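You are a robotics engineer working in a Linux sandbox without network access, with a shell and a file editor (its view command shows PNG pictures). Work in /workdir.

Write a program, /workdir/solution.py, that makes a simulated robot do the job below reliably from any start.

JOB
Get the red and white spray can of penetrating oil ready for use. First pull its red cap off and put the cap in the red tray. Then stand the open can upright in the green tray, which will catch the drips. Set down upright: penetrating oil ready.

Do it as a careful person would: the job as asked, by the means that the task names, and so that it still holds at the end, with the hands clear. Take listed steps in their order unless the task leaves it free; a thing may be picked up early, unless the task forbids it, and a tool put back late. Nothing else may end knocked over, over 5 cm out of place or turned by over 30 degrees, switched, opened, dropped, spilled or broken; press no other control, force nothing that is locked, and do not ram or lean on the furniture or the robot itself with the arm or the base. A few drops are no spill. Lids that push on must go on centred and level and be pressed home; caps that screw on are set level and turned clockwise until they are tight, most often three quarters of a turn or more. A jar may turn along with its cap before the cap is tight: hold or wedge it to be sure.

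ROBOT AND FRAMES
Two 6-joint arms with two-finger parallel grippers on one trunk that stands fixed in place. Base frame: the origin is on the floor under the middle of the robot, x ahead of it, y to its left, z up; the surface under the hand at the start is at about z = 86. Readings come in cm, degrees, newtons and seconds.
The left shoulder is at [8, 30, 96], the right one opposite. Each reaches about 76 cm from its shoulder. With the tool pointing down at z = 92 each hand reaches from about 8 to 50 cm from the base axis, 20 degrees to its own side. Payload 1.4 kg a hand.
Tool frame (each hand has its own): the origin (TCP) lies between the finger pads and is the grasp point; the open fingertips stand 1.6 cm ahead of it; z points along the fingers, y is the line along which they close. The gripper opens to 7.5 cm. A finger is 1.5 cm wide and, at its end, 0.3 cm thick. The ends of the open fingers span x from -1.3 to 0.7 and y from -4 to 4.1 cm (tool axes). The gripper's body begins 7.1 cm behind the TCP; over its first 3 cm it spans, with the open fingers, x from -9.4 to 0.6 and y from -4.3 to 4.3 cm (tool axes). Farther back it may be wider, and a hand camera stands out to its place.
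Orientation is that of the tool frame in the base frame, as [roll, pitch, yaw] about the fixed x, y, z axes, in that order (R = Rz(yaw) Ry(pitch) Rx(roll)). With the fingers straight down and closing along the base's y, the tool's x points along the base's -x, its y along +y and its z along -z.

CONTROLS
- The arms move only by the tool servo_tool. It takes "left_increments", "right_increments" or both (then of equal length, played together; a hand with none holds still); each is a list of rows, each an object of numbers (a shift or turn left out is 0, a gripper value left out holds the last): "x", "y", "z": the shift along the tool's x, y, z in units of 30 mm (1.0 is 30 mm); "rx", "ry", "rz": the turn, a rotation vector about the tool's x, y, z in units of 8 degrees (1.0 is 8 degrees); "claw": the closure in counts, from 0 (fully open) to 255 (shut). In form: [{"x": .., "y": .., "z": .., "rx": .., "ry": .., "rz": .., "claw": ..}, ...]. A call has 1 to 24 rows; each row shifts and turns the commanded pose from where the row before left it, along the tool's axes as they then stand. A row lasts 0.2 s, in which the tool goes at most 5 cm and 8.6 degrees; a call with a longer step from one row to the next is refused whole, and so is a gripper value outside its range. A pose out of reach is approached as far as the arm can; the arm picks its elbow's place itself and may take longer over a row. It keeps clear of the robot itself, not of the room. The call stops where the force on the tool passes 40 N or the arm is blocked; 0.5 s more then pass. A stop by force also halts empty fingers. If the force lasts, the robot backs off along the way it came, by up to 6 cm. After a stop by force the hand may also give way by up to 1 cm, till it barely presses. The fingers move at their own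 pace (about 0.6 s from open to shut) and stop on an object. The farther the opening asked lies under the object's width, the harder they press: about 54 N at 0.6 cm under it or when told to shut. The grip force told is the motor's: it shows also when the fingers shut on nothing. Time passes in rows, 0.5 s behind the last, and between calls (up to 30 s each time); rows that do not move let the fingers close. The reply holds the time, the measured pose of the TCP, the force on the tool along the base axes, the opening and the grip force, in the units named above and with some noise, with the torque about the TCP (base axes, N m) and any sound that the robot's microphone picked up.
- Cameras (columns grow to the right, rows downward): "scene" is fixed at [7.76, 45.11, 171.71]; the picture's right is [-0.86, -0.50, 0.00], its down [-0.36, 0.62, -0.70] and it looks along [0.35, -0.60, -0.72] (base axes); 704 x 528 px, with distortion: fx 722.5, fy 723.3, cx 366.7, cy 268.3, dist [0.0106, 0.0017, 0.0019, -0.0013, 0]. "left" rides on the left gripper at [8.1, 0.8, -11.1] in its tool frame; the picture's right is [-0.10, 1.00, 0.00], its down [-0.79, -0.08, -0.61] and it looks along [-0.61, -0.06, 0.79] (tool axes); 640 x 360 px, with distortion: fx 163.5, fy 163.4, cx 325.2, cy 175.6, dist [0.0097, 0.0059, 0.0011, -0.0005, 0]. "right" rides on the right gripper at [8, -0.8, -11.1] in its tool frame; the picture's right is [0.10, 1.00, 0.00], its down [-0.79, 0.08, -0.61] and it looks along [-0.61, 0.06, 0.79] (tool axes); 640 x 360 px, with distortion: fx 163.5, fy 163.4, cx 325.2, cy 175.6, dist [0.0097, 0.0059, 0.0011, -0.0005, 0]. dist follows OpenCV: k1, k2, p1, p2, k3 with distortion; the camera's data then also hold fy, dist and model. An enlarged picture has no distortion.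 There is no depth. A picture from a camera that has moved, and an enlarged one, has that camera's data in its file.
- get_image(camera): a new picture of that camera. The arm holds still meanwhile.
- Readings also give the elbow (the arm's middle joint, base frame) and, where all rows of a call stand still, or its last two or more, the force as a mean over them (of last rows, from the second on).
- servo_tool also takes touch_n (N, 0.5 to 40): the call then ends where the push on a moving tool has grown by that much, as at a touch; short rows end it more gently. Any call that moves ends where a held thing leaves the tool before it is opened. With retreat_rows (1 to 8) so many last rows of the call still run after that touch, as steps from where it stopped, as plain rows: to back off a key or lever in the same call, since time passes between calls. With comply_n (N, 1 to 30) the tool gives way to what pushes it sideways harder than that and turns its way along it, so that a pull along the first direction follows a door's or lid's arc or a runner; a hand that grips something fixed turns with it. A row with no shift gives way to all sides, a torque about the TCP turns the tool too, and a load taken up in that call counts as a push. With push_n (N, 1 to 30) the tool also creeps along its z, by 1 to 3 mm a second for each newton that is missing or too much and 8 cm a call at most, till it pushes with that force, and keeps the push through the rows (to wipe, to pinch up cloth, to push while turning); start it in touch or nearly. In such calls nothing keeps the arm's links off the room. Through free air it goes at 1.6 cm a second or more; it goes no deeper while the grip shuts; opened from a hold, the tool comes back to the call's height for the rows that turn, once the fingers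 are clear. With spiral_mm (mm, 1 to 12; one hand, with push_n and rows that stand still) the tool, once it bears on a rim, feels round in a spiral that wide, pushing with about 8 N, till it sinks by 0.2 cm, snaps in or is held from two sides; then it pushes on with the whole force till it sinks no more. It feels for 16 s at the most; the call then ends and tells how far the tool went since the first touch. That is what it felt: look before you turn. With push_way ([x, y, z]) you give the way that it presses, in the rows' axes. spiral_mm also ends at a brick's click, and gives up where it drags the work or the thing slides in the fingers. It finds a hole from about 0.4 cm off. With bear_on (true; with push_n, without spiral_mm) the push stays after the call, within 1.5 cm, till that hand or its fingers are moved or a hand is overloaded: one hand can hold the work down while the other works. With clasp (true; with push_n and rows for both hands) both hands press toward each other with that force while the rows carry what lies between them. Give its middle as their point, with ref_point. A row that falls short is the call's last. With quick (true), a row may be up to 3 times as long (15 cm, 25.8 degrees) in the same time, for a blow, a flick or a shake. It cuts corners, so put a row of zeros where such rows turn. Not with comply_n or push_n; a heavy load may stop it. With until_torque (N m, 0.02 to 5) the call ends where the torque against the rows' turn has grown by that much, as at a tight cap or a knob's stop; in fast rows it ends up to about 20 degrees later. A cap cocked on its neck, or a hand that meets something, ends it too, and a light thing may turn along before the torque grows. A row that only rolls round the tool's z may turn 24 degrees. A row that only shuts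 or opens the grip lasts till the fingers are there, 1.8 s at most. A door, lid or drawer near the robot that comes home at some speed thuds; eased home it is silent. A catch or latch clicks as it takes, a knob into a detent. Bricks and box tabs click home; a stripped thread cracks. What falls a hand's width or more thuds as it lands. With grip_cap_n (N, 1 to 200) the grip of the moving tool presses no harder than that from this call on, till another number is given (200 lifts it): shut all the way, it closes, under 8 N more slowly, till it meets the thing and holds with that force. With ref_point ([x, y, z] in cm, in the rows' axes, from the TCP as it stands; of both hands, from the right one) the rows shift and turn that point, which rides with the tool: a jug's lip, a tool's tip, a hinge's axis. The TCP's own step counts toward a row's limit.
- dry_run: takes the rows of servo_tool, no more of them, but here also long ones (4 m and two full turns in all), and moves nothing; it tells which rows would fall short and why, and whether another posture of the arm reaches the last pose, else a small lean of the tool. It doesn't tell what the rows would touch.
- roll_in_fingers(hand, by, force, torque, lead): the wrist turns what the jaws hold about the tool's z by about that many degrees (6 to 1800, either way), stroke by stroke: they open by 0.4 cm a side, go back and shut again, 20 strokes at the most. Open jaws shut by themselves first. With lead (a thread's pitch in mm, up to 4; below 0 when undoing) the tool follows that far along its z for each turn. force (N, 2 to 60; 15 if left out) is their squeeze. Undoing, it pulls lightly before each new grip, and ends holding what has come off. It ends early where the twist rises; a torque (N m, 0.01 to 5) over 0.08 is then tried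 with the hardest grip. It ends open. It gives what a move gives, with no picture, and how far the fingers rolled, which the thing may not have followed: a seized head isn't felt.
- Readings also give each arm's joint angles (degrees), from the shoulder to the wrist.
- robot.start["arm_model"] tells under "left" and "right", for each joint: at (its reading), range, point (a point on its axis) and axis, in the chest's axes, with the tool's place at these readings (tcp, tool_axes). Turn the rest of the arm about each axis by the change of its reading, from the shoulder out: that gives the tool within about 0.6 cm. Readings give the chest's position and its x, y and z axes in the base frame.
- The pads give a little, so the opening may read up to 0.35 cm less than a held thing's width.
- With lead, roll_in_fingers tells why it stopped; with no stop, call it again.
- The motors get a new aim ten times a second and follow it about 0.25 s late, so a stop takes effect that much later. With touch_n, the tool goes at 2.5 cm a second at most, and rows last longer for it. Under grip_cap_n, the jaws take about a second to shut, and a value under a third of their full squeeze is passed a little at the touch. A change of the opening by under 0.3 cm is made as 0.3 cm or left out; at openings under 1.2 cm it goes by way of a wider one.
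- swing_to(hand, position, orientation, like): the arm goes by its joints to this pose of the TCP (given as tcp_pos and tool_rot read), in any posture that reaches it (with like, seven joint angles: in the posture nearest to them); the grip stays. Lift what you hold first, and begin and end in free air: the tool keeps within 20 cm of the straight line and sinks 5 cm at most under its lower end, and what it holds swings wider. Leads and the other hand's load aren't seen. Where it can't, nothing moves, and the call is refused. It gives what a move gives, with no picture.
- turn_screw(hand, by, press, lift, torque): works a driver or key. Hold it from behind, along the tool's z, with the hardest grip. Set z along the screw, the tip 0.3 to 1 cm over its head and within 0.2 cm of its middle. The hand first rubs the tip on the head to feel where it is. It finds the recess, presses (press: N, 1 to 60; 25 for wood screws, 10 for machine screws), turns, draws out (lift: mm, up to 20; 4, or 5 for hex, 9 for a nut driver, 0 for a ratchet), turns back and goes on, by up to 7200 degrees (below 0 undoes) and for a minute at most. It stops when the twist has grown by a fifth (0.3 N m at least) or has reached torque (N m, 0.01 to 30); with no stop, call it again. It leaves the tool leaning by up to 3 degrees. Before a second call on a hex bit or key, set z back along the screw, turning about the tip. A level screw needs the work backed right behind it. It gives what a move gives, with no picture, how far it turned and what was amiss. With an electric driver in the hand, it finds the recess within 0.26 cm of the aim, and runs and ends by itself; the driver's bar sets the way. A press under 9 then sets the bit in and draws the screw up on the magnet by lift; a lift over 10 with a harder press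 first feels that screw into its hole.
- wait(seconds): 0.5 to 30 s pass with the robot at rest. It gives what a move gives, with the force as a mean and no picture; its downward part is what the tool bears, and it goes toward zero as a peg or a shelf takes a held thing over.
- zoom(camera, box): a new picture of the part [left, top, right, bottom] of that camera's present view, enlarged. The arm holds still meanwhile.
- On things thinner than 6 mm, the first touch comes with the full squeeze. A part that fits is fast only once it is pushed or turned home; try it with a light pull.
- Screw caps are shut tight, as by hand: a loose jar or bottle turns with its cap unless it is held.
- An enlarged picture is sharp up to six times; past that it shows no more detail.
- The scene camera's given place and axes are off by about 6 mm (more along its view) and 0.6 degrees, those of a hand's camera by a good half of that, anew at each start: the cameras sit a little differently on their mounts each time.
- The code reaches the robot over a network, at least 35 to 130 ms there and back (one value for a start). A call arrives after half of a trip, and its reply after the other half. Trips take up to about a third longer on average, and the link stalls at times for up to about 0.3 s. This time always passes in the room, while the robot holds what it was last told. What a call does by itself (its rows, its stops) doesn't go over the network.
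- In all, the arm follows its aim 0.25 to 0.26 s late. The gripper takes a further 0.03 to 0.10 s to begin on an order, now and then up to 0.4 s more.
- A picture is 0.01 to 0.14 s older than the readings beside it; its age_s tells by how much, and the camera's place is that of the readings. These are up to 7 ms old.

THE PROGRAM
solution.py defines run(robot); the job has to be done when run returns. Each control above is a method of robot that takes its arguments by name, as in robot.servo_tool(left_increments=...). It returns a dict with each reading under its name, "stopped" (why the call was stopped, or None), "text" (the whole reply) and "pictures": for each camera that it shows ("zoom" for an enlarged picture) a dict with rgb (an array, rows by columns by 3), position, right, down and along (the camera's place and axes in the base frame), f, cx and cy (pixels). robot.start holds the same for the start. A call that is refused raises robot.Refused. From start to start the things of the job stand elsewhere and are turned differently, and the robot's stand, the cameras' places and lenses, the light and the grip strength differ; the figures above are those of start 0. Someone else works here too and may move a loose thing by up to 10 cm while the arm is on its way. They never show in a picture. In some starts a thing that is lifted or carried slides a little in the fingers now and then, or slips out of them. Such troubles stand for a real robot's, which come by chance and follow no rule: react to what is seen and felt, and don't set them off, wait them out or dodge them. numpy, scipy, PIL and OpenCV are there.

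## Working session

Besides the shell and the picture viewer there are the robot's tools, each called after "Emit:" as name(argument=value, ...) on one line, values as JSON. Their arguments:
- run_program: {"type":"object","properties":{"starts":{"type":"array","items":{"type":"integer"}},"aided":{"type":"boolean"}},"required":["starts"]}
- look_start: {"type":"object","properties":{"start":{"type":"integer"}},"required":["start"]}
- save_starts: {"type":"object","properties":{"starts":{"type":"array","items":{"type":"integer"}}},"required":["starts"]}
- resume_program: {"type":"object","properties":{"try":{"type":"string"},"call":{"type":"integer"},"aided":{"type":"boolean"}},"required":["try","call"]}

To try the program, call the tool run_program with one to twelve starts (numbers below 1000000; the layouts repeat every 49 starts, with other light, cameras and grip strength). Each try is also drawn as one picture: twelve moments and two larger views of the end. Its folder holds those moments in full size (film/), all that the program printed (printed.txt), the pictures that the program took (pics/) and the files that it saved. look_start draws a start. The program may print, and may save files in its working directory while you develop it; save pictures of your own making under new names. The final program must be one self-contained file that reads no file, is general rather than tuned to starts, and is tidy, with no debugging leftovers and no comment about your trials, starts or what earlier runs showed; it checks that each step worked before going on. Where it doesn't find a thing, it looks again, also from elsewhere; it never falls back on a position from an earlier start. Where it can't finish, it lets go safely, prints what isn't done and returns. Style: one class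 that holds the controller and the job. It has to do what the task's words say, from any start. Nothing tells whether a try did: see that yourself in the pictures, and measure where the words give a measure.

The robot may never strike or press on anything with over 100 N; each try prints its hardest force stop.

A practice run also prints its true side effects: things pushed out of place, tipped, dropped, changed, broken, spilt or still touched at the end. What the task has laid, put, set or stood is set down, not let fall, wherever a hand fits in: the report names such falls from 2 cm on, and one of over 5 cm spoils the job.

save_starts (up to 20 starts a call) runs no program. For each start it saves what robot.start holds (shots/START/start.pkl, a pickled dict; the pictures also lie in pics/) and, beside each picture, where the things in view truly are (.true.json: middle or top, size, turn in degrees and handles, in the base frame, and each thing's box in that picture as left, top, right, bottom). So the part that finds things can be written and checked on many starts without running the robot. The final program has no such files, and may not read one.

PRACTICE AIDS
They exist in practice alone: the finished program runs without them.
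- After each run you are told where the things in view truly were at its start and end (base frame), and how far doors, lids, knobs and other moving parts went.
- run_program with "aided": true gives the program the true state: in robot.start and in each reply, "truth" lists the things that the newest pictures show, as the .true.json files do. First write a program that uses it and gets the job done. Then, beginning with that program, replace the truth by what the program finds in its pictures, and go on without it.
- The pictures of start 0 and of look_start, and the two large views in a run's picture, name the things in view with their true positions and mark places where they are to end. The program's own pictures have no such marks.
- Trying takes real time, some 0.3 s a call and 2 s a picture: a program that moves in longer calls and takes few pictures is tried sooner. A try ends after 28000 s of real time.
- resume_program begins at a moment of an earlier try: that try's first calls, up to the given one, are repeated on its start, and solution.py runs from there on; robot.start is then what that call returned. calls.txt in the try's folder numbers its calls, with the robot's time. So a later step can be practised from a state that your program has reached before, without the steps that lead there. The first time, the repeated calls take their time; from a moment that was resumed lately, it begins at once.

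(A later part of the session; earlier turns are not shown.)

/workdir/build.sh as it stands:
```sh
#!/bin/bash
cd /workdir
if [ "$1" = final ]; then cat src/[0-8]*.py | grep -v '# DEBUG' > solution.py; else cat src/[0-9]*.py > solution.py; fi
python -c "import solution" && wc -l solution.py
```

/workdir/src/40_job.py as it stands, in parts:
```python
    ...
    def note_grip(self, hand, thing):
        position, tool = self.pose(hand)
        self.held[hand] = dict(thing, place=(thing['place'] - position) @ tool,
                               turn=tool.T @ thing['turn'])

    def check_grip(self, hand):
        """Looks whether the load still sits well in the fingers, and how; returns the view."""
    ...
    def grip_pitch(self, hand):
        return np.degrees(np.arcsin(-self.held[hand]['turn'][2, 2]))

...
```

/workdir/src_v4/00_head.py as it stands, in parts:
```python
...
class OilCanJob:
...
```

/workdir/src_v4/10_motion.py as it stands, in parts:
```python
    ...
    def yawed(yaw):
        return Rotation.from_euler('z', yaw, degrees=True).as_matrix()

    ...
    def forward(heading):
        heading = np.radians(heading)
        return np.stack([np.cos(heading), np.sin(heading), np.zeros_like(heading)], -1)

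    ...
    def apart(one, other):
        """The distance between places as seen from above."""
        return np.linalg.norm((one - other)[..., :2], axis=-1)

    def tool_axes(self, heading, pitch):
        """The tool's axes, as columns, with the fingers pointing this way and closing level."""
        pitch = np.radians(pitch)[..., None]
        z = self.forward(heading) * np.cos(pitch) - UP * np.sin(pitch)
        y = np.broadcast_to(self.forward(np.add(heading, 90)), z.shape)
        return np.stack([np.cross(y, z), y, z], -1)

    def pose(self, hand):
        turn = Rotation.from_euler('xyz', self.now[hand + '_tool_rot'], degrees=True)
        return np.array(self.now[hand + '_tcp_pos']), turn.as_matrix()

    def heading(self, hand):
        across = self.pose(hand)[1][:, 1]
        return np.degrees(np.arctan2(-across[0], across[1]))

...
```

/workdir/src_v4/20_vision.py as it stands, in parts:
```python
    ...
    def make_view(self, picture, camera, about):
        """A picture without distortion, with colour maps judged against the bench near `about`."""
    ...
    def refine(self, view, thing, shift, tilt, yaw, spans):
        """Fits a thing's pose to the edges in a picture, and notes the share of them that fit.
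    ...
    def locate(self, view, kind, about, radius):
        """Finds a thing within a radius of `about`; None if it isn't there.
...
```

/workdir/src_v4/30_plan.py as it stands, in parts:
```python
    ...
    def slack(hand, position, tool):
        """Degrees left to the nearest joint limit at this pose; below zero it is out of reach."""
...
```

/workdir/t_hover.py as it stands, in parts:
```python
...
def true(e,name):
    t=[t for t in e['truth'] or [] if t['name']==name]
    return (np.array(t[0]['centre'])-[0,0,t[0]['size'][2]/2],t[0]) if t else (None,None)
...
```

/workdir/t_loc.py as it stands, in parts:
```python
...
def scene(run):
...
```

View /workdir/v/m1.png

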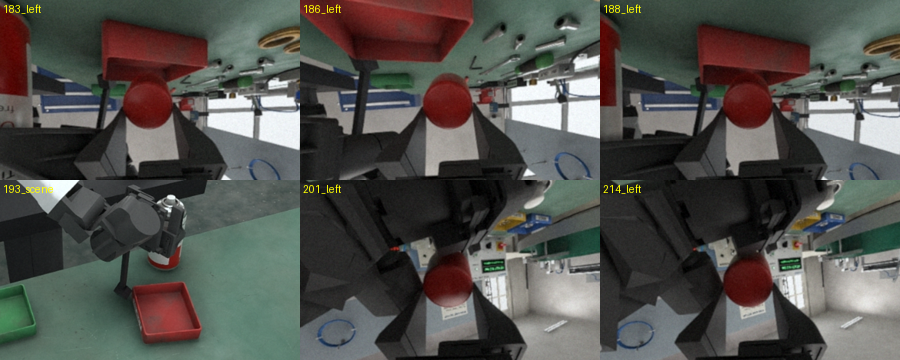

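```bash
cd /workdir && ./build.sh >/dev/null && cat > t_rot.py <<'E'
import json,numpy as np,solution as S
from PIL import Image
from scipy.spatial.transform import Rotation as Ro
np.set_printoptions(precision=1,suppress=True,linewidth=200)
d='runs/042_start20509/pics/'
def load(n):
    j=json.load(open(d+n+'.json')); j={k:(np.array(v) if isinstance(v,list) else v) for k,v in j.items()}
    j['rgb']=np.array(Image.open(d+n+'.png').convert('RGB')); return j
class R: start={}
class J(S.OilCanJob):
    def log(s,t): pass
    def note(s,v,t,sc): s.fits.append(t)
    def look(s,cam,about=None): return s.make_view(s.pic,cam,about)
    def at(s,n):
        s.pic=j=load(n); s.fits=[]
        A=np.column_stack([j['right'],j['down'],j['along']])
        T=np.column_stack([[-0.10,1,0],[-0.79,-0.08,-0.61],[-0.61,-0.06,0.79]])
        Rm=Ro.from_matrix(A@np.linalg.inv(T))
        s.now={'left_tcp_pos':j['position']-Rm.apply([8.1,.8,-11.1]),'left_tool_rot':Rm.as_euler('xyz',degrees=True)}
j=J(R()); j.at('116_left'); p,_=j.pose('left')
v=j.look('left',p); c={'kind':'cap','place':p+.5*j.forward(j.heading('left'))-[0,0,2.9],'turn':j.yawed(j.heading('left'))}
c=j.refine(v,c,1,4,1,(1.2,.8,.5,.35)); j.note_grip('left',c); print(c['seen'],j.held['left']['place'])
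tray=None
for n in (126,130,135,139,143,156,159,164,166,177,181,183,186,188):
    j.at(f'{n}_left')
    try: v=j.check_grip('left')
    except RuntimeError as e: print(n,e); continue
    out=f"{n} cap seen {[round(f['seen'],2) for f in j.fits]} held {j.held['left']['place']} gp {j.grip_pitch('left'):.0f}"
    if n in (126,156,177): tray=j.locate(v,'red',np.array([51.7,15.1,86]),14); print(out,'first',tray['place'],round(tray['score'],2),round(tray['seen'],2)); continue
    near=j.refine(v,tray,.5,1.5,4,(.9,.5,.35)); wide=j.locate(v,'red',tray['place'],5)
    print(out,'near',near['place'],round(near['seen'],2),'wide',wide and (wide['place'],round(wide['score'],2),round(wide['seen'],2)))
    tray=wide if wide and wide['seen']>near['seen']+.1 else near
E
python t_rot.py; grep -h 'left cap' runs/0[2-4]*/log.txt | grep 'score None' | awk '{for(i=1;i<=NF;i++) if($i=="seen") printf "%.1f\n", $(i+1)}' | sort -n | uniq -c | tr '\n' ';'
```

```text
0.9104477611940298 [ 1.8 -0.3  2.6]
126 cap seen [np.float64(0.18), np.float64(0.19)] held [ 1.8 -0.3  2.6] gp 34 first [51.3 14.5 87.1] 0.73 0.61
130 cap seen [np.float64(0.22), np.float64(0.21)] held [ 1.8 -0.3  2.6] gp 34 near [51.7 14.2 87.1] 0.39 wide (array([51.4, 13. , 87. ]), np.float64(0.68), np.float64(0.7))
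135 cap seen [np.float64(0.21), np.float64(0.22)] held [ 1.8 -0.3  2.6] gp 34 near [51.4 12.8 87. ] 0.67 wide (array([51.4, 12.8, 87. ]), np.float64(0.64), np.float64(0.66))
139 cap seen [np.float64(0.22), np.float64(0.24)] held [ 1.8 -0.3  2.6] gp 34 near [51.4 12.8 87. ] 0.66 wide (array([51.4, 12.8, 87. ]), np.float64(0.68), np.float64(0.66))
143 cap seen [np.float64(0.22), np.float64(0.24)] held [ 1.8 -0.3  2.6] gp 34 near [51.4 12.8 87. ] 0.67 wide (array([51.4, 12.8, 87. ]), np.float64(0.68), np.float64(0.67))
156 cap seen [np.float64(0.16), np.float64(0.29)] held [ 0.9 -0.5  4. ] gp 29 first [51.8 13.5 87. ] 0.81 0.79
159 cap seen [np.float64(0.32), np.float64(0.32)] held [ 0.9 -0.5  4. ] gp 29 near [51.7 13.5 87.1] 0.85 wide (array([51.7, 13.5, 87.1]), np.float64(0.8), np.float64(0.85))
164 cap seen [np.float64(0.29), np.float64(0.3)] held [ 0.9 -0.5  4. ] gp 29 near [51.9 12.8 86.9] 0.84 wide (array([52. , 12.8, 86.9]), np.float64(0.87), np.float64(0.86))
166 cap seen [np.float64(0.35), np.float64(0.33)] held [ 0.9 -0.5  4. ] gp 29 near [52.  13.  87.1] 0.8 wide (array([52. , 13.2, 87.1]), np.float64(0.82), np.float64(0.85))
177 cap seen [np.float64(0.31), np.float64(0.28)] held [ 0.9 -0.5  4. ] gp 29 first [52.  12.9 87.1] 0.81 0.79
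181 cap seen [np.float64(0.29), np.float64(0.32)] held [ 0.9 -0.5  4. ] gp 29 near [52.1 12.9 87.5] 0.24 wide (array([52.5,  9.9, 87.2]), np.float64(0.87), np.float64(0.8))
183 cap seen [np.float64(0.3), np.float64(0.33)] held [ 0.9 -0.5  4. ] gp 29 near [52.4  9.9 87.2] 0.8 wide (array([52.5, 10. , 87.2]), np.float64(0.87), np.float64(0.85))
186 cap seen [np.float64(0.33), np.float64(0.36)] held [ 0.8 -0.5  4.4] gp 28 near [52.5 10.1 86.9] 0.68 wide (array([52.5, 10.1, 86.9]), np.float64(0.91), np.float64(0.69))
188 cap seen [np.float64(0.32), np.float64(0.29)] held [ 0.8 -0.5  4.4] gp 28 near [52.4 10.3 87.2] 0.79 wide (array([52.5, 10.5, 87.3]), np.float64(0.84), np.float64(0.8))
      1 0.3;      5 0.5;     15 0.6;     57 0.7;     51 0.8;     73 0.9;     43 1.0;
```

```bash
cd /workdir && python - <<'E'
import glob,re,json,os,numpy as np,solution as S
np.set_printoptions(precision=1,suppress=True,linewidth=200)
class R: start={}
j=S.OilCanJob(R())
# crowding in earlier logged runs
out=[]
for d in sorted(glob.glob('runs/0[1-4]*')):
    try: T=open(d+'/log.txt').read()
    except: continue
    if 'put left' not in T or 'pulled in' not in T or int(d[5:8])<17: continue
    A=T[:T.index('put left')]
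    r=re.findall(r'c\d+ r \[(.*?)\] h(-?\d+)',A)[-1]; t=re.findall(r'scene red \[(.*?)\]',A)[-1]
    p=np.array(r[0].split(),float); t=np.array(t.split(),float)
    ax=np.linspace(p,p-16*j.forward(float(r[1])),17)
    out.append((round(j.apart(ax,t).min(),1),d[5:],T.count('SETBACK again')))
print(sorted(out)[:10])
p=np.array([41.1,16.5,94]); print('20509',j.apart(np.linspace(p,p-16*j.forward(114.),17),np.array([51.7,15.1,86])).min())
# parked hand in the scene camera's way
lay={}
for d in glob.glob('shots/*'):
    T=json.load(open(glob.glob(d+'/pics/*scene.true.json')[0])); T=T if isinstance(T,list) else T.get('things',T)
    lay[int(os.path.basename(d))%49]=[np.r_[t['centre'][:2],86] for t in T if t['name'] in('red reject tray','green pass tray','penetrating oil can')]
res=[]
for f in glob.glob('runs/*/pics/000_scene.json'):
    s=int(f.split('/')[1].split('start')[-1]); eye=np.array(json.load(open(f))['position'])
    if s%49 in lay:
        L=np.linspace(lay[s%49],eye,100).reshape(-1,3)
        dd=[np.linalg.norm(L-[19,32*k,118],axis=1).min() for k in(1,-1)]
        res.append((round(min(dd),1),s,'lr'[np.argmin(dd)]))
res=sorted(set(res)); print(len(res),[(float(a),b,c) for a,b,c in res[:14]])
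for end,h in (([16,50,104],60),([17,50,104],60),([19,49,104],55)):
    print(end,h,[j.slack('left',np.array([26,32,104])*(1-u)+u*np.array(end),j.tool_axes(h*u,45.)).round(0) for u in np.linspace(0,1,6)])
E
```

```text
[(np.float64(10.3), '021_start0', 0), (np.float64(11.6), '024_start0', 2), (np.float64(12.2), '021_start8', 0), (np.float64(12.7), '019_start15', 0), (np.float64(12.7), '019_start23', 0), (np.float64(12.7), '022_start37', 0), (np.float64(12.8), '019_start26', 0), (np.float64(13.1), '027_start101', 0), (np.float64(13.3), '017_start12', 0), (np.float64(13.7), '022_start34', 0)]
20509 9.123351101013405
93 [(2.8, 20370, 'l'), (11.6, 34, 'l'), (13.4, 0, 'l'), (17.7, 10144, 'l'), (17.9, 10835, 'r'), (20.1, 20142, 'r'), (20.6, 1, 'l'), (21.8, 36, 'r'), (22.3, 5, 'l'), (22.9, 29, 'r'), (23.4, 16347, 'l'), (24.0, 20063, 'l'), (24.2, 14971, 'l'), (26.5, 18, 'r')]
[16, 50, 104] 60 [np.float64(34.0), np.float64(31.0), np.float64(31.0), np.float64(31.0), np.float64(34.0), np.float64(38.0)]
[17, 50, 104] 60 [np.float64(34.0), np.float64(32.0), np.float64(31.0), np.float64(32.0), np.float64(35.0), np.float64(38.0)]
[19, 49, 104] 55 [np.float64(34.0), np.float64(32.0), np.float64(32.0), np.float64(33.0), np.float64(36.0), np.float64(39.0)]
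```

```bash
cd /workdir && ls && cat build.sh && wc -l src/*.py && cat src/00_head.py src/10_motion.py
```

```text
95_trouble.py
build.sh
carry.py
chk.py
colstat.py
dev_solution.py
ed.py
exp_base.py
fm.py
fv.py
geo.py
kin.py
lv.py
mkreplay.sh
mont.py
off.py
pics
replay_tail.py
runs
shots
sm.py
solution.py
solution_final_029.py
solution_final_037.py
solution_final_042.py
src
src_v1
src_v2
src_v2b
src_v3
src_v4
start0
sv.py
t_acc.py
t_cap.py
t_capin.py
t_f0.py
t_f1.py
t_grip.py
t_hand.py
t_hl.py
t_hover.py
t_jump.py
t_loc.py
t_moved.py
t_phantom.py
t_plan.py
t_rel.py
t_rot.py
t_scene.py
t_stripe.py
t_tmp.py
t_unwrap.py
t_z.py
tab.py
v
#!/bin/bash
cd /workdir
if [ "$1" = final ]; then cat src/[0-8]*.py | grep -v '# DEBUG' > solution.py; else cat src/[0-9]*.py > solution.py; fi
python -c "import solution" && wc -l solution.py
   62 src/00_head.py
  140 src/10_motion.py
  315 src/20_vision.py
   26 src/25_calib.py
  113 src/30_plan.py
  461 src/40_job.py
   73 src/90_dev.py
 1190 total
"""Uncap the spray can, put the cap in the red tray and stand the can in the green tray.

The right hand holds the can down on the bench while the left hand, coming from the opposite
side, pulls the cap off. Things are found by fitting their outlines to the pictures: roughly in
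the scene camera, then finely in a hand camera. After any setback the hands set down what they
hold, and the job goes on from what the pictures then show.

Lengths are in cm, angles in degrees. A thing is a dict of its kind, the place of its foot and
its turn; a heading is the direction, seen from above, in which a hand's fingers point.
"""
import re

import cv2
import numpy as np
from scipy import ndimage
from scipy.spatial.transform import Rotation

BENCH = 86.0                            # height of the bench top
MIDDLE = np.array([54.0, 0.0, BENCH])   # of the area that the arms can work in
RADIUS = 3.25                           # of the can and of its cap
SEAM, CAN_TOP = 13.0, 17.6              # heights of the cap's two ends on the can
CAP_HEIGHT = CAN_TOP - SEAM
DOME = np.array([[3.3, 13.0], [2.9, 13.7], [2.2, 14.4], [1.5, 14.9], [0.7, 15.9]])  # radius, height
BAND = (0.35, 1.5)                      # heights of the red band round the can's foot
TRAY = np.array([5.5, 5.0])             # half length and half width of a tray
TRAY_RIM, TRAY_FLOOR = 3.0, 0.4
HOVER, SKIM = TRAY_RIM + 1.7, 2.3       # carrying heights, over a tray and over bare bench

FINGER_END = np.array([[0.47, 3.83, 1.55], [0.47, 4.03, 1.55], [0.5, 4.38, -0.5],
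                       [0.5, 3.78, -0.5], [-2.5, 3.78, -0.2], [-0.4, 3.78, 1.55]])  # tool axes
CAMERA_CORNER = np.array([8.8, 0.0, -12.3])     # the lowest point of a level hand, in tool axes
CAN_GRIPS = ((9.0, 8.3), (16.0, 9.0))   # pitch of the hand, height of the grip on the can
CAP_GRIP = 2.9                          # height of the grip on the cap
SHORT = 0.5                             # grips stay short of the axis: room for the other hand
APPROACH = ((7, 2.8, 1.5), (4, 0.5, 0.6), (2.2, 0, 0.3), (0.9, 0, 0.3),
            (0, 0, 0.4))                # stops on the way to a grip: how far back, up and amiss
LIGHT, MEDIUM, FIRM = 18, 35, 200       # limits of the grip force, in newtons
ATTEMPTS = 10

UP = np.array([0.0, 0.0, 1.0])
CIRCLE = np.arange(36) * np.pi / 18
SIDE = {'left': 1, 'right': -1}
TRAYS = ('red', 'green')


class OilCanJob:
    def __init__(self, robot):
        self.robot = robot
        self.now = robot.start                          # the newest readings
        self.aim = dict.fromkeys(SIDE)                  # where each hand would be without a load
        self.held = dict.fromkeys(SIDE)                 # the held thing, in tool axes
        self.upright = dict.fromkeys(SIDE, UP)          # the true vertical, in a hand's readings
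        self.skew = dict.fromkeys(SIDE)                 # a hand's readings less the scene camera's
        self.mount = {camera: np.zeros(3) for camera in ('scene', *SIDE)}
        self.bench_tint = {camera: np.array([0.21, 0.13, 4.9]) for camera in self.mount}
        self.known = {}                                 # each thing as it was last seen
        self.failed = {hand: [] for hand in SIDE}       # headings that a hand has tried in vain
        self.inside_edge = self.clutter = None          # maps of the bench
        self.empty_tray = None                          # the red tray's shading without the cap
        self.squeeze = MEDIUM                           # the grip on the cap for the next pull
        self.capped, self.cap_stowed, self.can_stood = True, False, False

    # ------------------------------------------------------------------ motion

    @staticmethod
    def yawed(yaw):
        return Rotation.from_euler('z', yaw, degrees=True).as_matrix()

    @staticmethod
    def forward(heading):
        heading = np.radians(heading)
        return np.stack([np.cos(heading), np.sin(heading), np.zeros_like(heading)], -1)

    @staticmethod
    def apart(one, other):
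        """The distance between places as seen from above."""
        return np.linalg.norm((one - other)[..., :2], axis=-1)

    def tool_axes(self, heading, pitch):
        """The tool's axes, as columns, with the fingers pointing this way and closing level."""
        pitch = np.radians(pitch)[..., None]
        z = self.forward(heading) * np.cos(pitch) - UP * np.sin(pitch)
        y = np.broadcast_to(self.forward(np.add(heading, 90)), z.shape)
        return np.stack([np.cross(y, z), y, z], -1)

    def pose(self, hand):
        turn = Rotation.from_euler('xyz', self.now[hand + '_tool_rot'], degrees=True)
        return np.array(self.now[hand + '_tcp_pos']), turn.as_matrix()

    def heading(self, hand):
        across = self.pose(hand)[1][:, 1]
        return np.degrees(np.arctan2(-across[0], across[1]))

    def level(self, hand, heading):
        """The tilt that upright things have in this hand's readings, which are some degrees off."""
        vertical = self.yawed(heading) @ self.upright[hand]
        return Rotation.align_vectors([vertical], [UP])[0].as_matrix()

    def send(self, hand, rows, **options):
        self.now = self.robot.servo_tool(**{hand + '_increments': rows}, **options)

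    def steer(self, hand, position, tool, speed):
        """Eases the commanded pose along a straight line. False if the robot stopped the hand."""
        start, axes = self.aim[hand]
        way, turn = position - start, Rotation.from_matrix(axes.T @ tool).as_rotvec(degrees=True)
        count = max(np.linalg.norm(way) / speed / 0.2, np.linalg.norm(turn) / 5, 2)
        share = np.linspace(0, 1, int(np.ceil(count)) + 1)
        share = np.r_[share - 0.1 * np.sin(2 * np.pi * share), 1.0]
        frames = axes @ Rotation.from_rotvec(np.outer(share, turn), degrees=True).as_matrix()
        rows = [dict(zip(('x', 'y', 'z', 'rx', 'ry', 'rz'),
                         (np.r_[way @ frame / 3, turn / 8] * step).tolist()))
                for frame, step in zip(frames, np.diff(share))]
        self.aim[hand] = position, tool
        for first in range(0, len(rows), 24):
            self.send(hand, rows[first:first + 24])
            if self.now['stopped']:
                self.aim[hand] = self.pose(hand)
            if self.held[hand] and not self.gripping(hand):
                raise RuntimeError(f'the {hand} hand has lost its load')
            if self.now['stopped']:
                return False
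            fell_short = re.search(r'out of reach\D*(\d+)', self.now['text'])
            if fell_short:
                last = min(first + int(fell_short[1]) - 1, len(rows))
                self.aim[hand] = start + way * share[last], frames[last]
                break
        return True

    def move(self, hand, position, tool=None, speed=14.0):
        """Takes the step from the measured pose to this one, and so makes up for the arm's sag."""
        here, axes = self.pose(hand)
        if not self.held[hand]:
            self.aim[hand] = here, axes
        aim, aim_axes = self.aim[hand]
        turn = np.eye(3) if tool is None else tool @ axes.T
        return self.steer(hand, aim + position - here, turn @ aim_axes, speed)

    def go(self, hand, position, tool=None, within=1.5, speed=14.0):
        """Moves through free air until the tool is there, or as near as it gets."""
        for _ in range(3):
            if not self.move(hand, position, tool, speed):
                return
            if np.linalg.norm(self.pose(hand)[0] - position) < within:
                return

    def travel(self, hand, position, tool):
        """Goes to a pose, over the top of the can if that stands in the way."""
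        start, axes = self.pose(hand)
        swept = [start, position, start + axes @ CAMERA_CORNER, position + tool @ CAMERA_CORNER]
        swept = cv2.convexHull(np.float32(swept)[:, :2].copy())
        can = self.known['can']['place']
        berth = np.clip(min(self.apart(start, can), self.apart(position, can)) - 0.5, 7.3, 8.5)
        if cv2.pointPolygonTest(swept, can[:2].tolist(), True) > -berth:
            self.log('travel over')  # DEBUG
            for place, turn in ((start, axes), (position, tool)):
                self.go(hand, np.r_[place[:2], BENCH + CAN_TOP + 6], turn)
        self.go(hand, position, tool)

    def strain(self, hand, pose, rise):
        """Draws a hand that holds something fast up or down, and keeps its pose in all else."""
        self.move(hand, np.r_[pose[0][:2], self.pose(hand)[0][2] + rise], pose[1], speed=3)

    def relax(self, hand):
        """Takes the strain out of an arm whose load rests on something."""
        self.steer(hand, *self.pose(hand), speed=5)

    def sink(self, hand, position, tool):
        """Lowers the hand at this place until its load stands and bears its own weight."""
        for _ in range(20):
            height = self.pose(hand)[0][2]
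            self.strain(hand, (position, tool), -1.2)
            reached = self.pose(hand)[0][2]
            lead = np.interp(reached - position[2], [0.5, 1.5], [1.1, 2.5])     # the joints stick
            if reached > height - 0.35 and self.aim[hand][0][2] < reached - lead:
                break
        self.relax(hand)

    def shut_hand(self, hand, force):
        self.send(hand, [{'claw': 255}] + [{'x': 0.0}] * 5, grip_cap_n=force)
        return self.gripping(hand)

    def gripping(self, hand):
        """Whether the fingers are shut on the can, or on the cap, which gives a little."""
        return (5.9 if hand == 'right' else 4.5) < self.now[hand + '_finger_gap'] < 7.1

    def withdraw(self, hand):
        """Opens the fingers, and draws them up and back from what they held."""
        loaded, self.held[hand] = self.held[hand], None
        if loaded and np.linalg.norm(self.aim[hand][0] - self.pose(hand)[0]) > 1.0:
            self.relax(hand)
        self.send(hand, [{'claw': 0}, {'x': 0.0}, {'x': 0.0}])
        position, tool = self.pose(hand)
        heading, pitch = self.heading(hand), np.degrees(np.arcsin(-tool[2, 2]))
        for back, up in ((0.5, 2.2), (3.5, 3.2)):
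            self.go(hand, position - back * self.forward(heading) + up * UP, tool, 1.0, speed=4)
        self.go(hand, position - 10 * self.forward(heading) + 6.5 * UP,
                self.tool_axes(heading, max(pitch, 25)))

    def park(self, hand):
        route = self.travel if self.known else self.go
        route(hand, np.array([26.0, 32.0 * SIDE[hand], 104.0]), self.tool_axes(0.0, 45.0))
```

```bash
cd /workdir && cat src/40_job.py
```

```text
    # ------------------------------------------------------------------ looking

    def look(self, camera, about=MIDDLE):
        picture = self.robot.get_image(camera=camera)['pictures'][camera]
        return self.make_view(picture, camera, about)

    def calibrate(self, hand):
        """Raises the hand and finds out from its fingertips where its camera really sits."""
        self.go(hand, self.pose(hand)[0] + 9 * UP)
        for heading, pitch in ((0.0, 15.0), (-25.0, 5.0), (20.0, 0.0)):
            self.go(hand, np.array([36.0, 30.0 * SIDE[hand], 112.0]),
                    self.tool_axes(heading * SIDE[hand], pitch))
            picture = self.robot.zoom(camera=hand, box=[205, 110, 445, 245])['pictures']['zoom']
            offset = self.mount_offset(self.make_view(picture, hand, MIDDLE), *self.pose(hand))
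            self.log(f'mount {hand} {offset}')  # DEBUG
            if offset is not None:
                self.mount[hand] = offset
                break
        self.park(hand)

    def scan(self, scene, kind):
        """Searches the whole scene; a faint likeness counts only near where the thing just was."""
        thing, before = self.locate(scene, kind, MIDDLE, 45), self.known.get(kind.split()[-1])
        if before and (thing is None or thing['sure'] < 1.2):
            return self.locate(scene, kind, np.r_[before['place'][:2], BENCH], 14)
        return thing

    def find(self, scene, kinds, enough):
        """Searches the whole bench for things, with the hand cameras too if need be."""
        found = {kind: self.scan(scene, kind) for kind in kinds}
        doubtful = [kind for kind in kinds if not found[kind] or found[kind]['sure'] < enough]
        for hand in ('right', 'left'):
            if not doubtful:
                break
            self.go(hand, np.array([29.0, 24.0 * SIDE[hand], 107.0]),
                    self.tool_axes(-35.0 * SIDE[hand], 50.0))
            view = self.look(hand)
            self.park(hand)
            for kind in doubtful.copy():
                thing = self.locate(view, kind, MIDDLE, 45)
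                if thing and thing['sure'] > 1.2 and abs(thing['place'][2] - BENCH) < 3.5:
                    doubtful.remove(kind)
                    if not found[kind] or self.apart(thing['place'], found[kind]['place']) > 5:
                        found[kind] = dict(thing, place=np.r_[thing['place'][:2], BENCH])
        return found

    def survey(self):
        """With the hands parked, finds all things anew and sees how far the job has got."""
        scene = self.look('scene')
        kind = 'can' if self.capped else 'open can'
        found = self.find(scene, (kind, *TRAYS), 0.85)
        if not all(found.values()):
            raise RuntimeError('the can or a tray is not in sight')
        can = found.pop(kind)
        self.known = dict(found, can=can)
        self.map_bench(scene)
        self.can_stood = self.apart(can['place'], found['green']['place']) < 4
        if not self.cap_stowed and can['camera'] == 'scene':
            redness = self.redness(scene, can, SEAM + np.array([1.0, 2.5, 4.0]))
            if redness < 0.15 or redness > 0.4:
                self.capped = redness > 0.4
        if self.capped or self.empty_tray is None:
            self.empty_tray = self.shading(scene, found['red'])
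        if not self.capped and not (self.cap_stowed and self.red_tray_filled(scene)):
            cap = self.find(scene, ('cap',), 1.2)['cap']
            if cap and cap['sure'] > 1.25 and self.tray_distance(cap['place'], ('red',)) > 1:
                self.known['cap'], self.cap_stowed = cap, False
            elif self.red_tray_filled(scene):
                self.cap_stowed = True
            elif self.cap_stowed:
                print('The cap was left in the red tray, but cannot be made out there.')
        self.log(f'survey capped {self.capped} stowed {self.cap_stowed} stood {self.can_stood} {can["place"] - found["green"]["place"]}')  # DEBUG

    def red_tray_filled(self, scene):
        self.log(f'filled {np.std(self.shading(scene, self.known["red"]) - self.empty_tray):.2f}')  # DEBUG
        return np.std(self.shading(scene, self.known['red']) - self.empty_tray) > 0.12

    def glance(self):
        """Brings the trays and the held can up to date, as far as the scene camera shows them."""
        scene = self.look('scene')
        for colour in TRAYS:
            before = self.known[colour]
            tray = self.locate(scene, colour, np.r_[before['place'][:2], BENCH], 14)
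            if tray and tray['score'] > 0.45 and tray['seen'] > 0.35:
                moved = np.linalg.norm(tray['place'] - before['place']) > 0.8
                self.known[colour] = tray if moved or tray['seen'] > 0.75 else before
        if self.held['right']:
            kind, foot = 'can' if self.capped else 'open can', self.in_hand('right')['place']
            can = self.locate(scene, kind, foot - self.skew['right'], 6)
            if can and can['seen'] > 0.3:
                self.skew['right'] = foot - can['place']
            self.known['can']['place'] = foot - self.skew['right']
        return scene

    def in_hand(self, hand):
        """The thing in this hand, where the hand's readings have it."""
        position, tool = self.pose(hand)
        held = self.held[hand]
        return dict(held, place=position + tool @ held['place'], turn=tool @ held['turn'])

    def note_grip(self, hand, thing):
        position, tool = self.pose(hand)
        self.held[hand] = dict(thing, place=(thing['place'] - position) @ tool,
                               turn=tool.T @ thing['turn'])

    def check_grip(self, hand):
        """Looks whether the load still sits well in the fingers, and how; returns the view."""
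        before = self.in_hand(hand)
        view = self.look(hand, before['place'])
        thing = self.follow(view, before, 0.6, 3)
        if thing is None or thing['seen'] < 0.4:
            shifted = self.follow(view, before, 1.4, 10)
            if hand == 'left' or shifted and shifted['seen'] > 0.35:
                thing = shifted
        marks = [0.9, 1.2] if hand == 'right' else [1.5, 2.5]
        self.log(f'grip {hand}: ' + (f'red {self.redness(view, thing, marks):.2f} moved {(thing["place"] - before["place"]) @ self.yawed(self.heading(hand))}' if thing else 'none'))  # DEBUG
        if thing is None or self.redness(view, thing, marks) < 0.65:
            if hand == 'right':                         # the can may hang as low as the bench
                lowest = np.r_[before['place'][:2], BENCH + self.skew[hand][2]]
                self.note_grip(hand, dict(before, place=lowest))
            raise RuntimeError(f'the load has slid in the {hand} hand')
        if np.linalg.norm(thing['place'] - before['place']) > 0.4:
            self.note_grip(hand, thing)
        return view

    # ------------------------------------------------------------------ taking and putting

    def take(self, hand, kind, place, heading, pitch, height, force):
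        """Closes in on a standing thing, looking after each step, and shuts the fingers on it."""
        def goal(thing, back, up):
            tool = self.tool_axes(0.0, max(pitch, min(pitch + 1.8 * up, 25.0)))
            if kind == 'cap':                           # from above, as it is no higher than a tray
                back, up = 0.65 * back, up + 0.55 * back
            offset = [-back - SHORT, 0, height + up]
            return thing['place'] + thing['turn'] @ offset, thing['turn'] @ tool

        self.failed[hand].append(heading)
        expected = {'place': place, 'turn': self.level(hand, heading) @ self.yawed(heading)}
        self.travel(hand, *goal(expected, 16 if hand == 'right' else 13, 5.5))
        if hand == 'right':
            room = self.camera_room(*goal(expected, 0, 0), 4.0)
            self.glance()
            if self.camera_room(*goal(expected, 0, 0), 4.0) < min(room - 1, 1.5):
                raise RuntimeError('a tray has been moved into the way')
        thing = self.locate(self.look(hand, place), kind, place, 14)
        if thing is None or self.apart(thing['place'], place) > 4.5:
            raise RuntimeError(f'the {kind} is not where it was')
        swing = heading
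        if thing['kind'] == 'lying cap':                # it is taken along its axis
            swing = 180 * (thing['turn'][:, 0] @ self.forward(heading) < 0)
        thing['turn'] = thing['turn'] @ self.yawed(swing)
        if thing['turn'][:, 0] @ self.forward(heading) < 0.85:
            raise RuntimeError('the cap does not lie as it seemed to')
        for back, up, slop in APPROACH:
            for _ in range(3):
                if not self.move(hand, *goal(thing, back, up), speed=6):
                    raise RuntimeError(f'the way to the {kind} is blocked')
                view = self.look(hand, thing['place'])
                thing = self.follow(view, thing, 0.25 + back / 12, 0.6 + back / 5)
                if thing is None or self.redness(view, thing, [0.9, 1.2, SEAM + 1.5]) < 0.45:
                    raise RuntimeError(f'the {kind} has been moved')
                error = (goal(thing, back, up)[0] - self.pose(hand)[0]) @ thing['turn']
                self.log(f'stage {back} error {error}')  # DEBUG
                if (np.abs(error) < slop + np.array([back / 3, 0, back / 4 + 0.15])).all():
                    break
        self.aim[hand] = self.pose(hand)
        if not self.shut_hand(hand, force):
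            raise RuntimeError(f'the fingers missed the {kind}')
        self.failed[hand].clear()
        self.upright[hand] = thing['turn'][:, 2] @ self.yawed(self.heading(hand))
        self.skew[hand] = thing['place'] - np.r_[place[:2], BENCH]
        self.note_grip(hand, dict(thing, kind='open can' if kind == 'can' else thing['kind']))
        held = self.held[hand]
        held['place'][1] = -height * held['turn'][1, 2]                 # the fingers centre it

    def grip_pitch(self, hand):
        return np.degrees(np.arcsin(-self.held[hand]['turn'][2, 2]))

    def hold_at(self, hand, foot, heading, lean=0.0):
        """The tool's pose that has the held thing at this place, upright or leaning forward."""
        held = self.held[hand]
        tool = self.tool_axes(0.0, self.grip_pitch(hand))
        righting = Rotation.align_vectors([self.upright[hand]], [tool @ held['turn'][:, 2]])[0]
        facing = Rotation.from_euler('yz', [lean, heading], degrees=True)
        tool = (facing * righting).as_matrix() @ tool
        return foot - tool @ held['place'], tool

    def set_down(self, hand, foot, heading, lean=0.0):
        """Lowers the held thing till it stands. False if it came down on a rim or the like."""
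        self.sink(hand, *self.hold_at(hand, foot, heading, lean))
        self.log(f'set down error {self.in_hand(hand)["place"] - foot}')  # DEBUG
        load = self.in_hand(hand)
        tipped = (load['kind'] == 'cap'
                  and self.redness(self.look(hand, foot), load, [CAP_HEIGHT + 1]) > 0.5)
        if load['kind'] == 'cap': self.log('tipped ' + ' '.join(f'{self.redness(self.last, load, [CAP_HEIGHT + h]):.2f}' for h in (-.3, .2, .5, 1, 1.5)))  # DEBUG
        if load['place'][2] < foot[2] + 1.6 and not tipped:
            return True
        self.go(hand, *self.hold_at(hand, foot + HOVER * UP, heading, lean), speed=5)
        self.check_grip(hand)
        return False

    def carry_can(self, foot, heading):
        """Carries the can in short legs, clear of the trays' rims, to hover over a place.

        The open can is short above the grip, so over bare bench it is kept low: if it slips, it
        comes to stand between the fingers. It leans there, which raises the hand's camera.
        """
        skew = self.skew['right']
        start, facing = self.in_hand('right')['place'] - skew, self.heading('right')
        way = np.linspace(start, foot, 31)
        bare = (self.tray_distance(way) > RADIUS + 2) & (self.on_map(self.clutter, way) < 0.03)
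        low = 0.0 if self.capped else np.cumprod(bare)[1:].mean()       # as a share of the way
        legs = max(self.apart(foot, start) / 9, abs(heading - facing) / 25)
        stops = [(share, HOVER, 0.0) for share in np.linspace(low, 1, int(legs * (1 - low)) + 2)]
        if low:
            lean = max(15 - self.grip_pitch('right'), 0)
            stops[:0] = [(share, SKIM, lean) for share in np.linspace(0, low, int(legs * low) + 2)]
        self.log(f'carry {self.apart(foot, start):.1f} low {low:.2f} clutter {self.on_map(self.clutter, way).max():.2f}')  # DEBUG
        for share, height, lean in stops[int(start[2] > BENCH + TRAY_RIM + 0.8):]:
            place = np.r_[(start + share * (foot - start))[:2], BENCH + height] + skew
            poses = [self.hold_at('right', place, facing + share * (heading - facing) + turn, lean)
                     for turn in (0, -6, 6, -12, 12, -18, 18)]      # turned, it may reach farther
            reachable = max(poses, key=lambda pose: min(self.slack('right', *pose), 5))
            self.log(f'leg slack {self.slack("right", *poses[0]):.0f} {self.slack("right", *reachable):.0f}')  # DEBUG
            self.go('right', *reachable, 0.8, speed=8)
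            self.check_grip('right')

    def put_aside(self, hand):
        """Stands the load, by feel, on the nearest free spot of the bench."""
        skew, heading = self.skew[hand], self.heading(hand)
        foot = self.in_hand(hand)['place'] - skew
        spots = self.grid(np.r_[foot[:2], BENCH], 20, 1.0)
        grips, tool = self.hold_at(hand, spots, heading)
        room = np.min([self.tray_distance(spots) - RADIUS,
                       self.on_map(self.inside_edge, spots) + 1 - RADIUS,
                       self.camera_room(grips, tool) + 1, self.slack(hand, grips, tool) / 5], 0)
        if hand == 'left':
            can = self.known['can']['place']
            away = (foot - can) * [1, 1, 0] - 2 * self.forward(heading)
            room = np.minimum(room, (spots - can) @ away / np.linalg.norm(away) - 11)
        distance = self.apart(spots, foot)
        cost = distance + np.interp(room, [-9, 1, 3.5], [105, 4, 0])
        cost += 20 * self.on_map(self.clutter, spots)
        spot = spots[np.argmin(cost)]
        if distance[np.argmin(cost)] > 1.5:
            for place in (foot, spot):
                place = np.r_[place[:2], max(foot[2], BENCH + HOVER)]
                self.go(hand, *self.hold_at(hand, place + skew, heading), 0.8, speed=8)
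            self.go(hand, *self.hold_at(hand, spot + skew + 1.5 * UP, heading), speed=5)
        self.sink(hand, *self.hold_at(hand, spot + skew, heading))

    def let_go(self):
        """Sets down what the hands hold and parks them."""
        for hand in SIDE:
            if self.held[hand] and self.gripping(hand) and (hand == 'right' or not self.capped):
                self.put_aside(hand)
            if self.held[hand] and hand == 'right':
                self.known['can']['place'] = self.in_hand(hand)['place'] - self.skew[hand]
            if self.pose(hand)[0][0] > 28 or self.now[hand + '_finger_gap'] < 7:
                self.withdraw(hand)
                self.park(hand)

    # ------------------------------------------------------------------ the job

    def hold_can(self):
        """Takes the can with the right hand and stands it where both hands reach it well."""
        foot = self.known['can']['place']
        options = []
        for pitch, height in CAN_GRIPS:
            plan = self.plan_pull(foot, pitch, height)
            heading, score = self.best_heading('right', foot, pitch, height, plan['right'])
            direct = self.rate('right', foot, np.array([plan['right']]), pitch, height)[0]
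            if plan['stay'] and direct > 0.35:
                heading, score = plan['right'], direct + 0.4
            options.append((min(plan['score'], score) + 0.2 * score - 0.04 * pitch,
                            heading, pitch, height))
        _, heading, pitch, height = max(options)
        self.take('right', 'can', foot, heading, pitch, height, FIRM)
        self.glance()
        plan = self.plan_pull(self.known['can']['place'], pitch, height)
        self.log(f'plan {pitch} {height} pick {heading} ' + ' '.join(f'{k} {np.round(v * 1.0, 2)}' for k, v in plan.items()))  # DEBUG
        if not plan['stay'] or abs(heading - plan['right']) > 7:
            self.carry_can(plan['spot'], plan['right'])
            if not self.set_down('right', plan['spot'] + self.skew['right'], plan['right']):
                raise RuntimeError('the can came down on something')
            self.check_grip('right')
            self.glance()
        return plan['left'], plan['left pitch']

    def pull_cap(self, heading, pitch):
        """Pulls the cap straight up, harder step by step, and holds the can down to match."""
        stand = self.pose('right')
        for _ in range(3):
            self.strain('right', stand, -1.0)
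        foot = self.known['can']['place']
        self.take('left', 'can', foot, heading, pitch, SEAM + CAP_GRIP, self.squeeze)
        self.squeeze += 8                               # should the fingers slip off
        can, grip = self.in_hand('left'), self.pose('left')
        self.note_grip('left', dict(can, kind='cap', place=can['place'] + SEAM * can['turn'][:, 2]))
        for _ in range(20):
            if self.now['right_contact_force'][2] + self.now['left_contact_force'][2] < 4:
                self.strain('right', stand, -1.3)
            self.strain('left', grip, 1.0)
            can_rise = max(self.pose('right')[0][2] - stand[0][2], 0)
            if self.pose('left')[0][2] - grip[0][2] - can_rise > 1.8:
                break
        else:
            raise RuntimeError('the cap did not come off')
        self.log(f'pulled in {_ + 1} steps')  # DEBUG
        self.capped = False
        self.go('left', grip[0] + 5.5 * UP, grip[1], 0.8, speed=5)
        self.shut_hand('left', LIGHT)
        self.relax('right')
        self.check_grip('left')
        self.go('left', grip[0] + 5.5 * UP - 11 * self.forward(heading), grip[1], speed=8)

    def fetch_cap(self):
        """Takes the loose cap from the bench with the left hand."""
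        cap = self.known.get('cap')
        if cap is None:
            raise RuntimeError('the cap is not in sight')
        foot, headings = cap['place'], np.arange(-150.0, 100.0, 5.0)
        if cap['kind'] == 'lying cap':
            axis = np.degrees(np.arctan2(cap['turn'][1, 0], cap['turn'][0, 0]))
            headings = (axis + np.array([0.0, 180.0]) + 180) % 360 - 180
        fingers = [foot + 4.3 * self.forward(headings + side) for side in (-115, -80, 80, 115)]
        room = 2 * self.tray_distance(np.array(fingers)).min(0) - 1
        scores = {pitch: np.minimum(self.rate('left', foot, headings, pitch, CAP_GRIP), room)
                  - 0.001 * np.abs(headings + 40) - 0.005 * pitch for pitch in (42.0, 55.0, 68.0)}
        pitch = max(scores, key=lambda option: scores[option].max())
        self.log(f'fetch {cap["kind"]} pitch {pitch} heading {headings[np.argmax(scores[pitch])]} score {scores[pitch].max():.2f}')  # DEBUG
        if scores[pitch].max() < -1.1:
            raise RuntimeError('the cap lies where the hand cannot take it')
        self.take('left', 'cap', foot, headings[np.argmax(scores[pitch])], pitch, CAP_GRIP, LIGHT)
        self.go('left', self.pose('left')[0] + 6 * UP, speed=6)
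        self.check_grip('left')

    def centre_cap(self, tray, offset, heading, lean):
        """Steers the cap over the red tray by the hand's camera; the tray as last seen, or None."""
        for _ in range(4):
            over = self.hold_at('left', tray['place'] + offset, heading, lean)
            self.go('left', *over, 1.0, speed=6)
            view = self.check_grip('left')
            near = self.refine(view, tray, 0.5, 1.5, 4, (0.9, 0.5, 0.35))
            wide = self.locate(view, 'red', tray['place'], 5)   # a stretched arm strays farther
            tray = wide if wide and wide['seen'] > near['seen'] + 0.1 else near
            self.note(view, tray, None)  # DEBUG
            self.log(f'centre near {near["seen"]:.2f} wide {wide and round(wide["seen"], 2)} off {self.in_hand("left")["place"] - tray["place"]}')  # DEBUG
            if tray['seen'] < 0.2:
                break
            if self.apart(tray['place'], self.in_hand('left')['place']) < 1.0:
                return tray
        return None

    def lower_cap(self):
        """Brings the cap over the red tray and sets it down. False if it has to be tried anew."""
        place, options = self.known['red']['place'], []
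        for pitch in (np.clip(self.grip_pitch('left'), 32, 40), 29.0):  # flat, it reaches farther
            heading, score = self.best_heading('left', place, pitch, CAP_GRIP, self.heading('left'))
            options.append((score - 0.1 * (pitch < 32), heading, pitch - self.grip_pitch('left')))
        _, heading, lean = max(options)
        self.log(f'put left {_:.2f} at {heading} lean {lean:.0f} pitch {lean + self.grip_pitch("left"):.0f}')  # DEBUG
        low_side = RADIUS * abs(np.sin(np.radians(lean))) * UP
        offset = low_side + (HOVER + 0.6) * UP
        before = place + offset - 5 * self.forward(heading)
        self.travel('left', *self.hold_at('left', before, heading, lean))
        self.failed['left'].append(heading)
        tray = self.locate(self.check_grip('left'), 'red', place, 14)
        if tray is None or tray['sure'] < 0.9:
            return False
        if self.apart(tray['place'], place) > 4.5:
            place = tray['place'] - self.skew['left']
            self.known['red'] = dict(tray, place=np.r_[place[:2], BENCH])
            return False
        self.upright['left'] = tray['turn'][:, 2] @ self.yawed(heading)
        tray = self.centre_cap(tray, offset, heading, lean)
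        if tray is None:
            return False
        bench = np.r_[tray['place'][:2], (tray['place'][2] + BENCH + self.skew['left'][2]) / 2]
        return self.set_down('left', bench + low_side + TRAY_FLOOR * UP, heading, lean)

    def stow_cap(self):
        """Leaves the cap in the red tray."""
        start = self.pose('left')
        for _ in range(5):
            self.glance()
            if self.lower_cap():
                break
            self.log('SETBACK again')  # DEBUG
            self.travel('left', *start)
        else:
            raise RuntimeError('the cap does not get into the red tray')
        self.withdraw('left')
        self.park('left')
        self.cap_stowed = True
        if not self.red_tray_filled(self.glance()):
            raise RuntimeError('the cap is not seen in the red tray')

    def fetch_can(self):
        """Takes the open can with the right hand."""
        foot = self.known['can']['place']
        options = []
        for pitch, height in CAN_GRIPS:
            heading, score = self.best_heading('right', foot, pitch, height, 40)
            options.append((score - 0.05 * pitch, heading, pitch, height))
        self.take('right', 'open can', foot, *max(options)[1:], FIRM)
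        self.glance()

    def stand_can(self):
        """Centres the can over the green tray, as the scene camera sees both, and sets it down."""
        grip = self.grip_pitch('right'), np.linalg.norm(self.held['right']['place'])
        for _ in range(6):
            tray = self.known['green']['place']
            heading, _ = self.best_heading('right', tray, *grip, self.heading('right'))
            self.log(f'put right {_:.2f} at {heading}')  # DEBUG
            self.carry_can(tray, heading)
            self.glance()
            floor = np.r_[self.known['green']['place'][:2], BENCH + TRAY_FLOOR]
            if (self.apart(floor, self.known['can']['place']) < 0.7
                    and self.set_down('right', floor + self.skew['right'], heading)):
                break
        else:
            raise RuntimeError('the can does not get into the green tray')
        self.withdraw('right')
        self.park('right')

    def work(self):
        """Does the steps that the last survey showed to be still open."""
        if not self.cap_stowed:
            if self.capped:
                self.pull_cap(*self.hold_can())
            else:
                self.fetch_cap()
            self.stow_cap()
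        if not self.can_stood:
            if not self.held['right']:
                self.fetch_can()
            self.stand_can()

    def run(self):
        for hand in SIDE:
            self.calibrate(hand)
        for attempts_left in range(ATTEMPTS, -1, -1):
            try:
                self.let_go()
                self.survey()
                if self.cap_stowed and self.can_stood or not attempts_left:
                    break
                self.work()
            except (RuntimeError, ValueError, ArithmeticError, self.robot.Refused) as setback:
                print(f'Setback: {setback}.')
                self.log(f'SETBACK {setback}')  # DEBUG
        steps = {'the cap is still on the can': not self.capped,
                 'the cap is not in the red tray': self.cap_stowed,
                 'the can does not stand in the green tray': self.can_stood}
        undone = [text for text, done in steps.items() if not done]
        print(f'Not done: {"; ".join(undone)}.' if undone else 'Penetrating oil ready.')


def run(robot):
    OilCanJob(robot).run()
```

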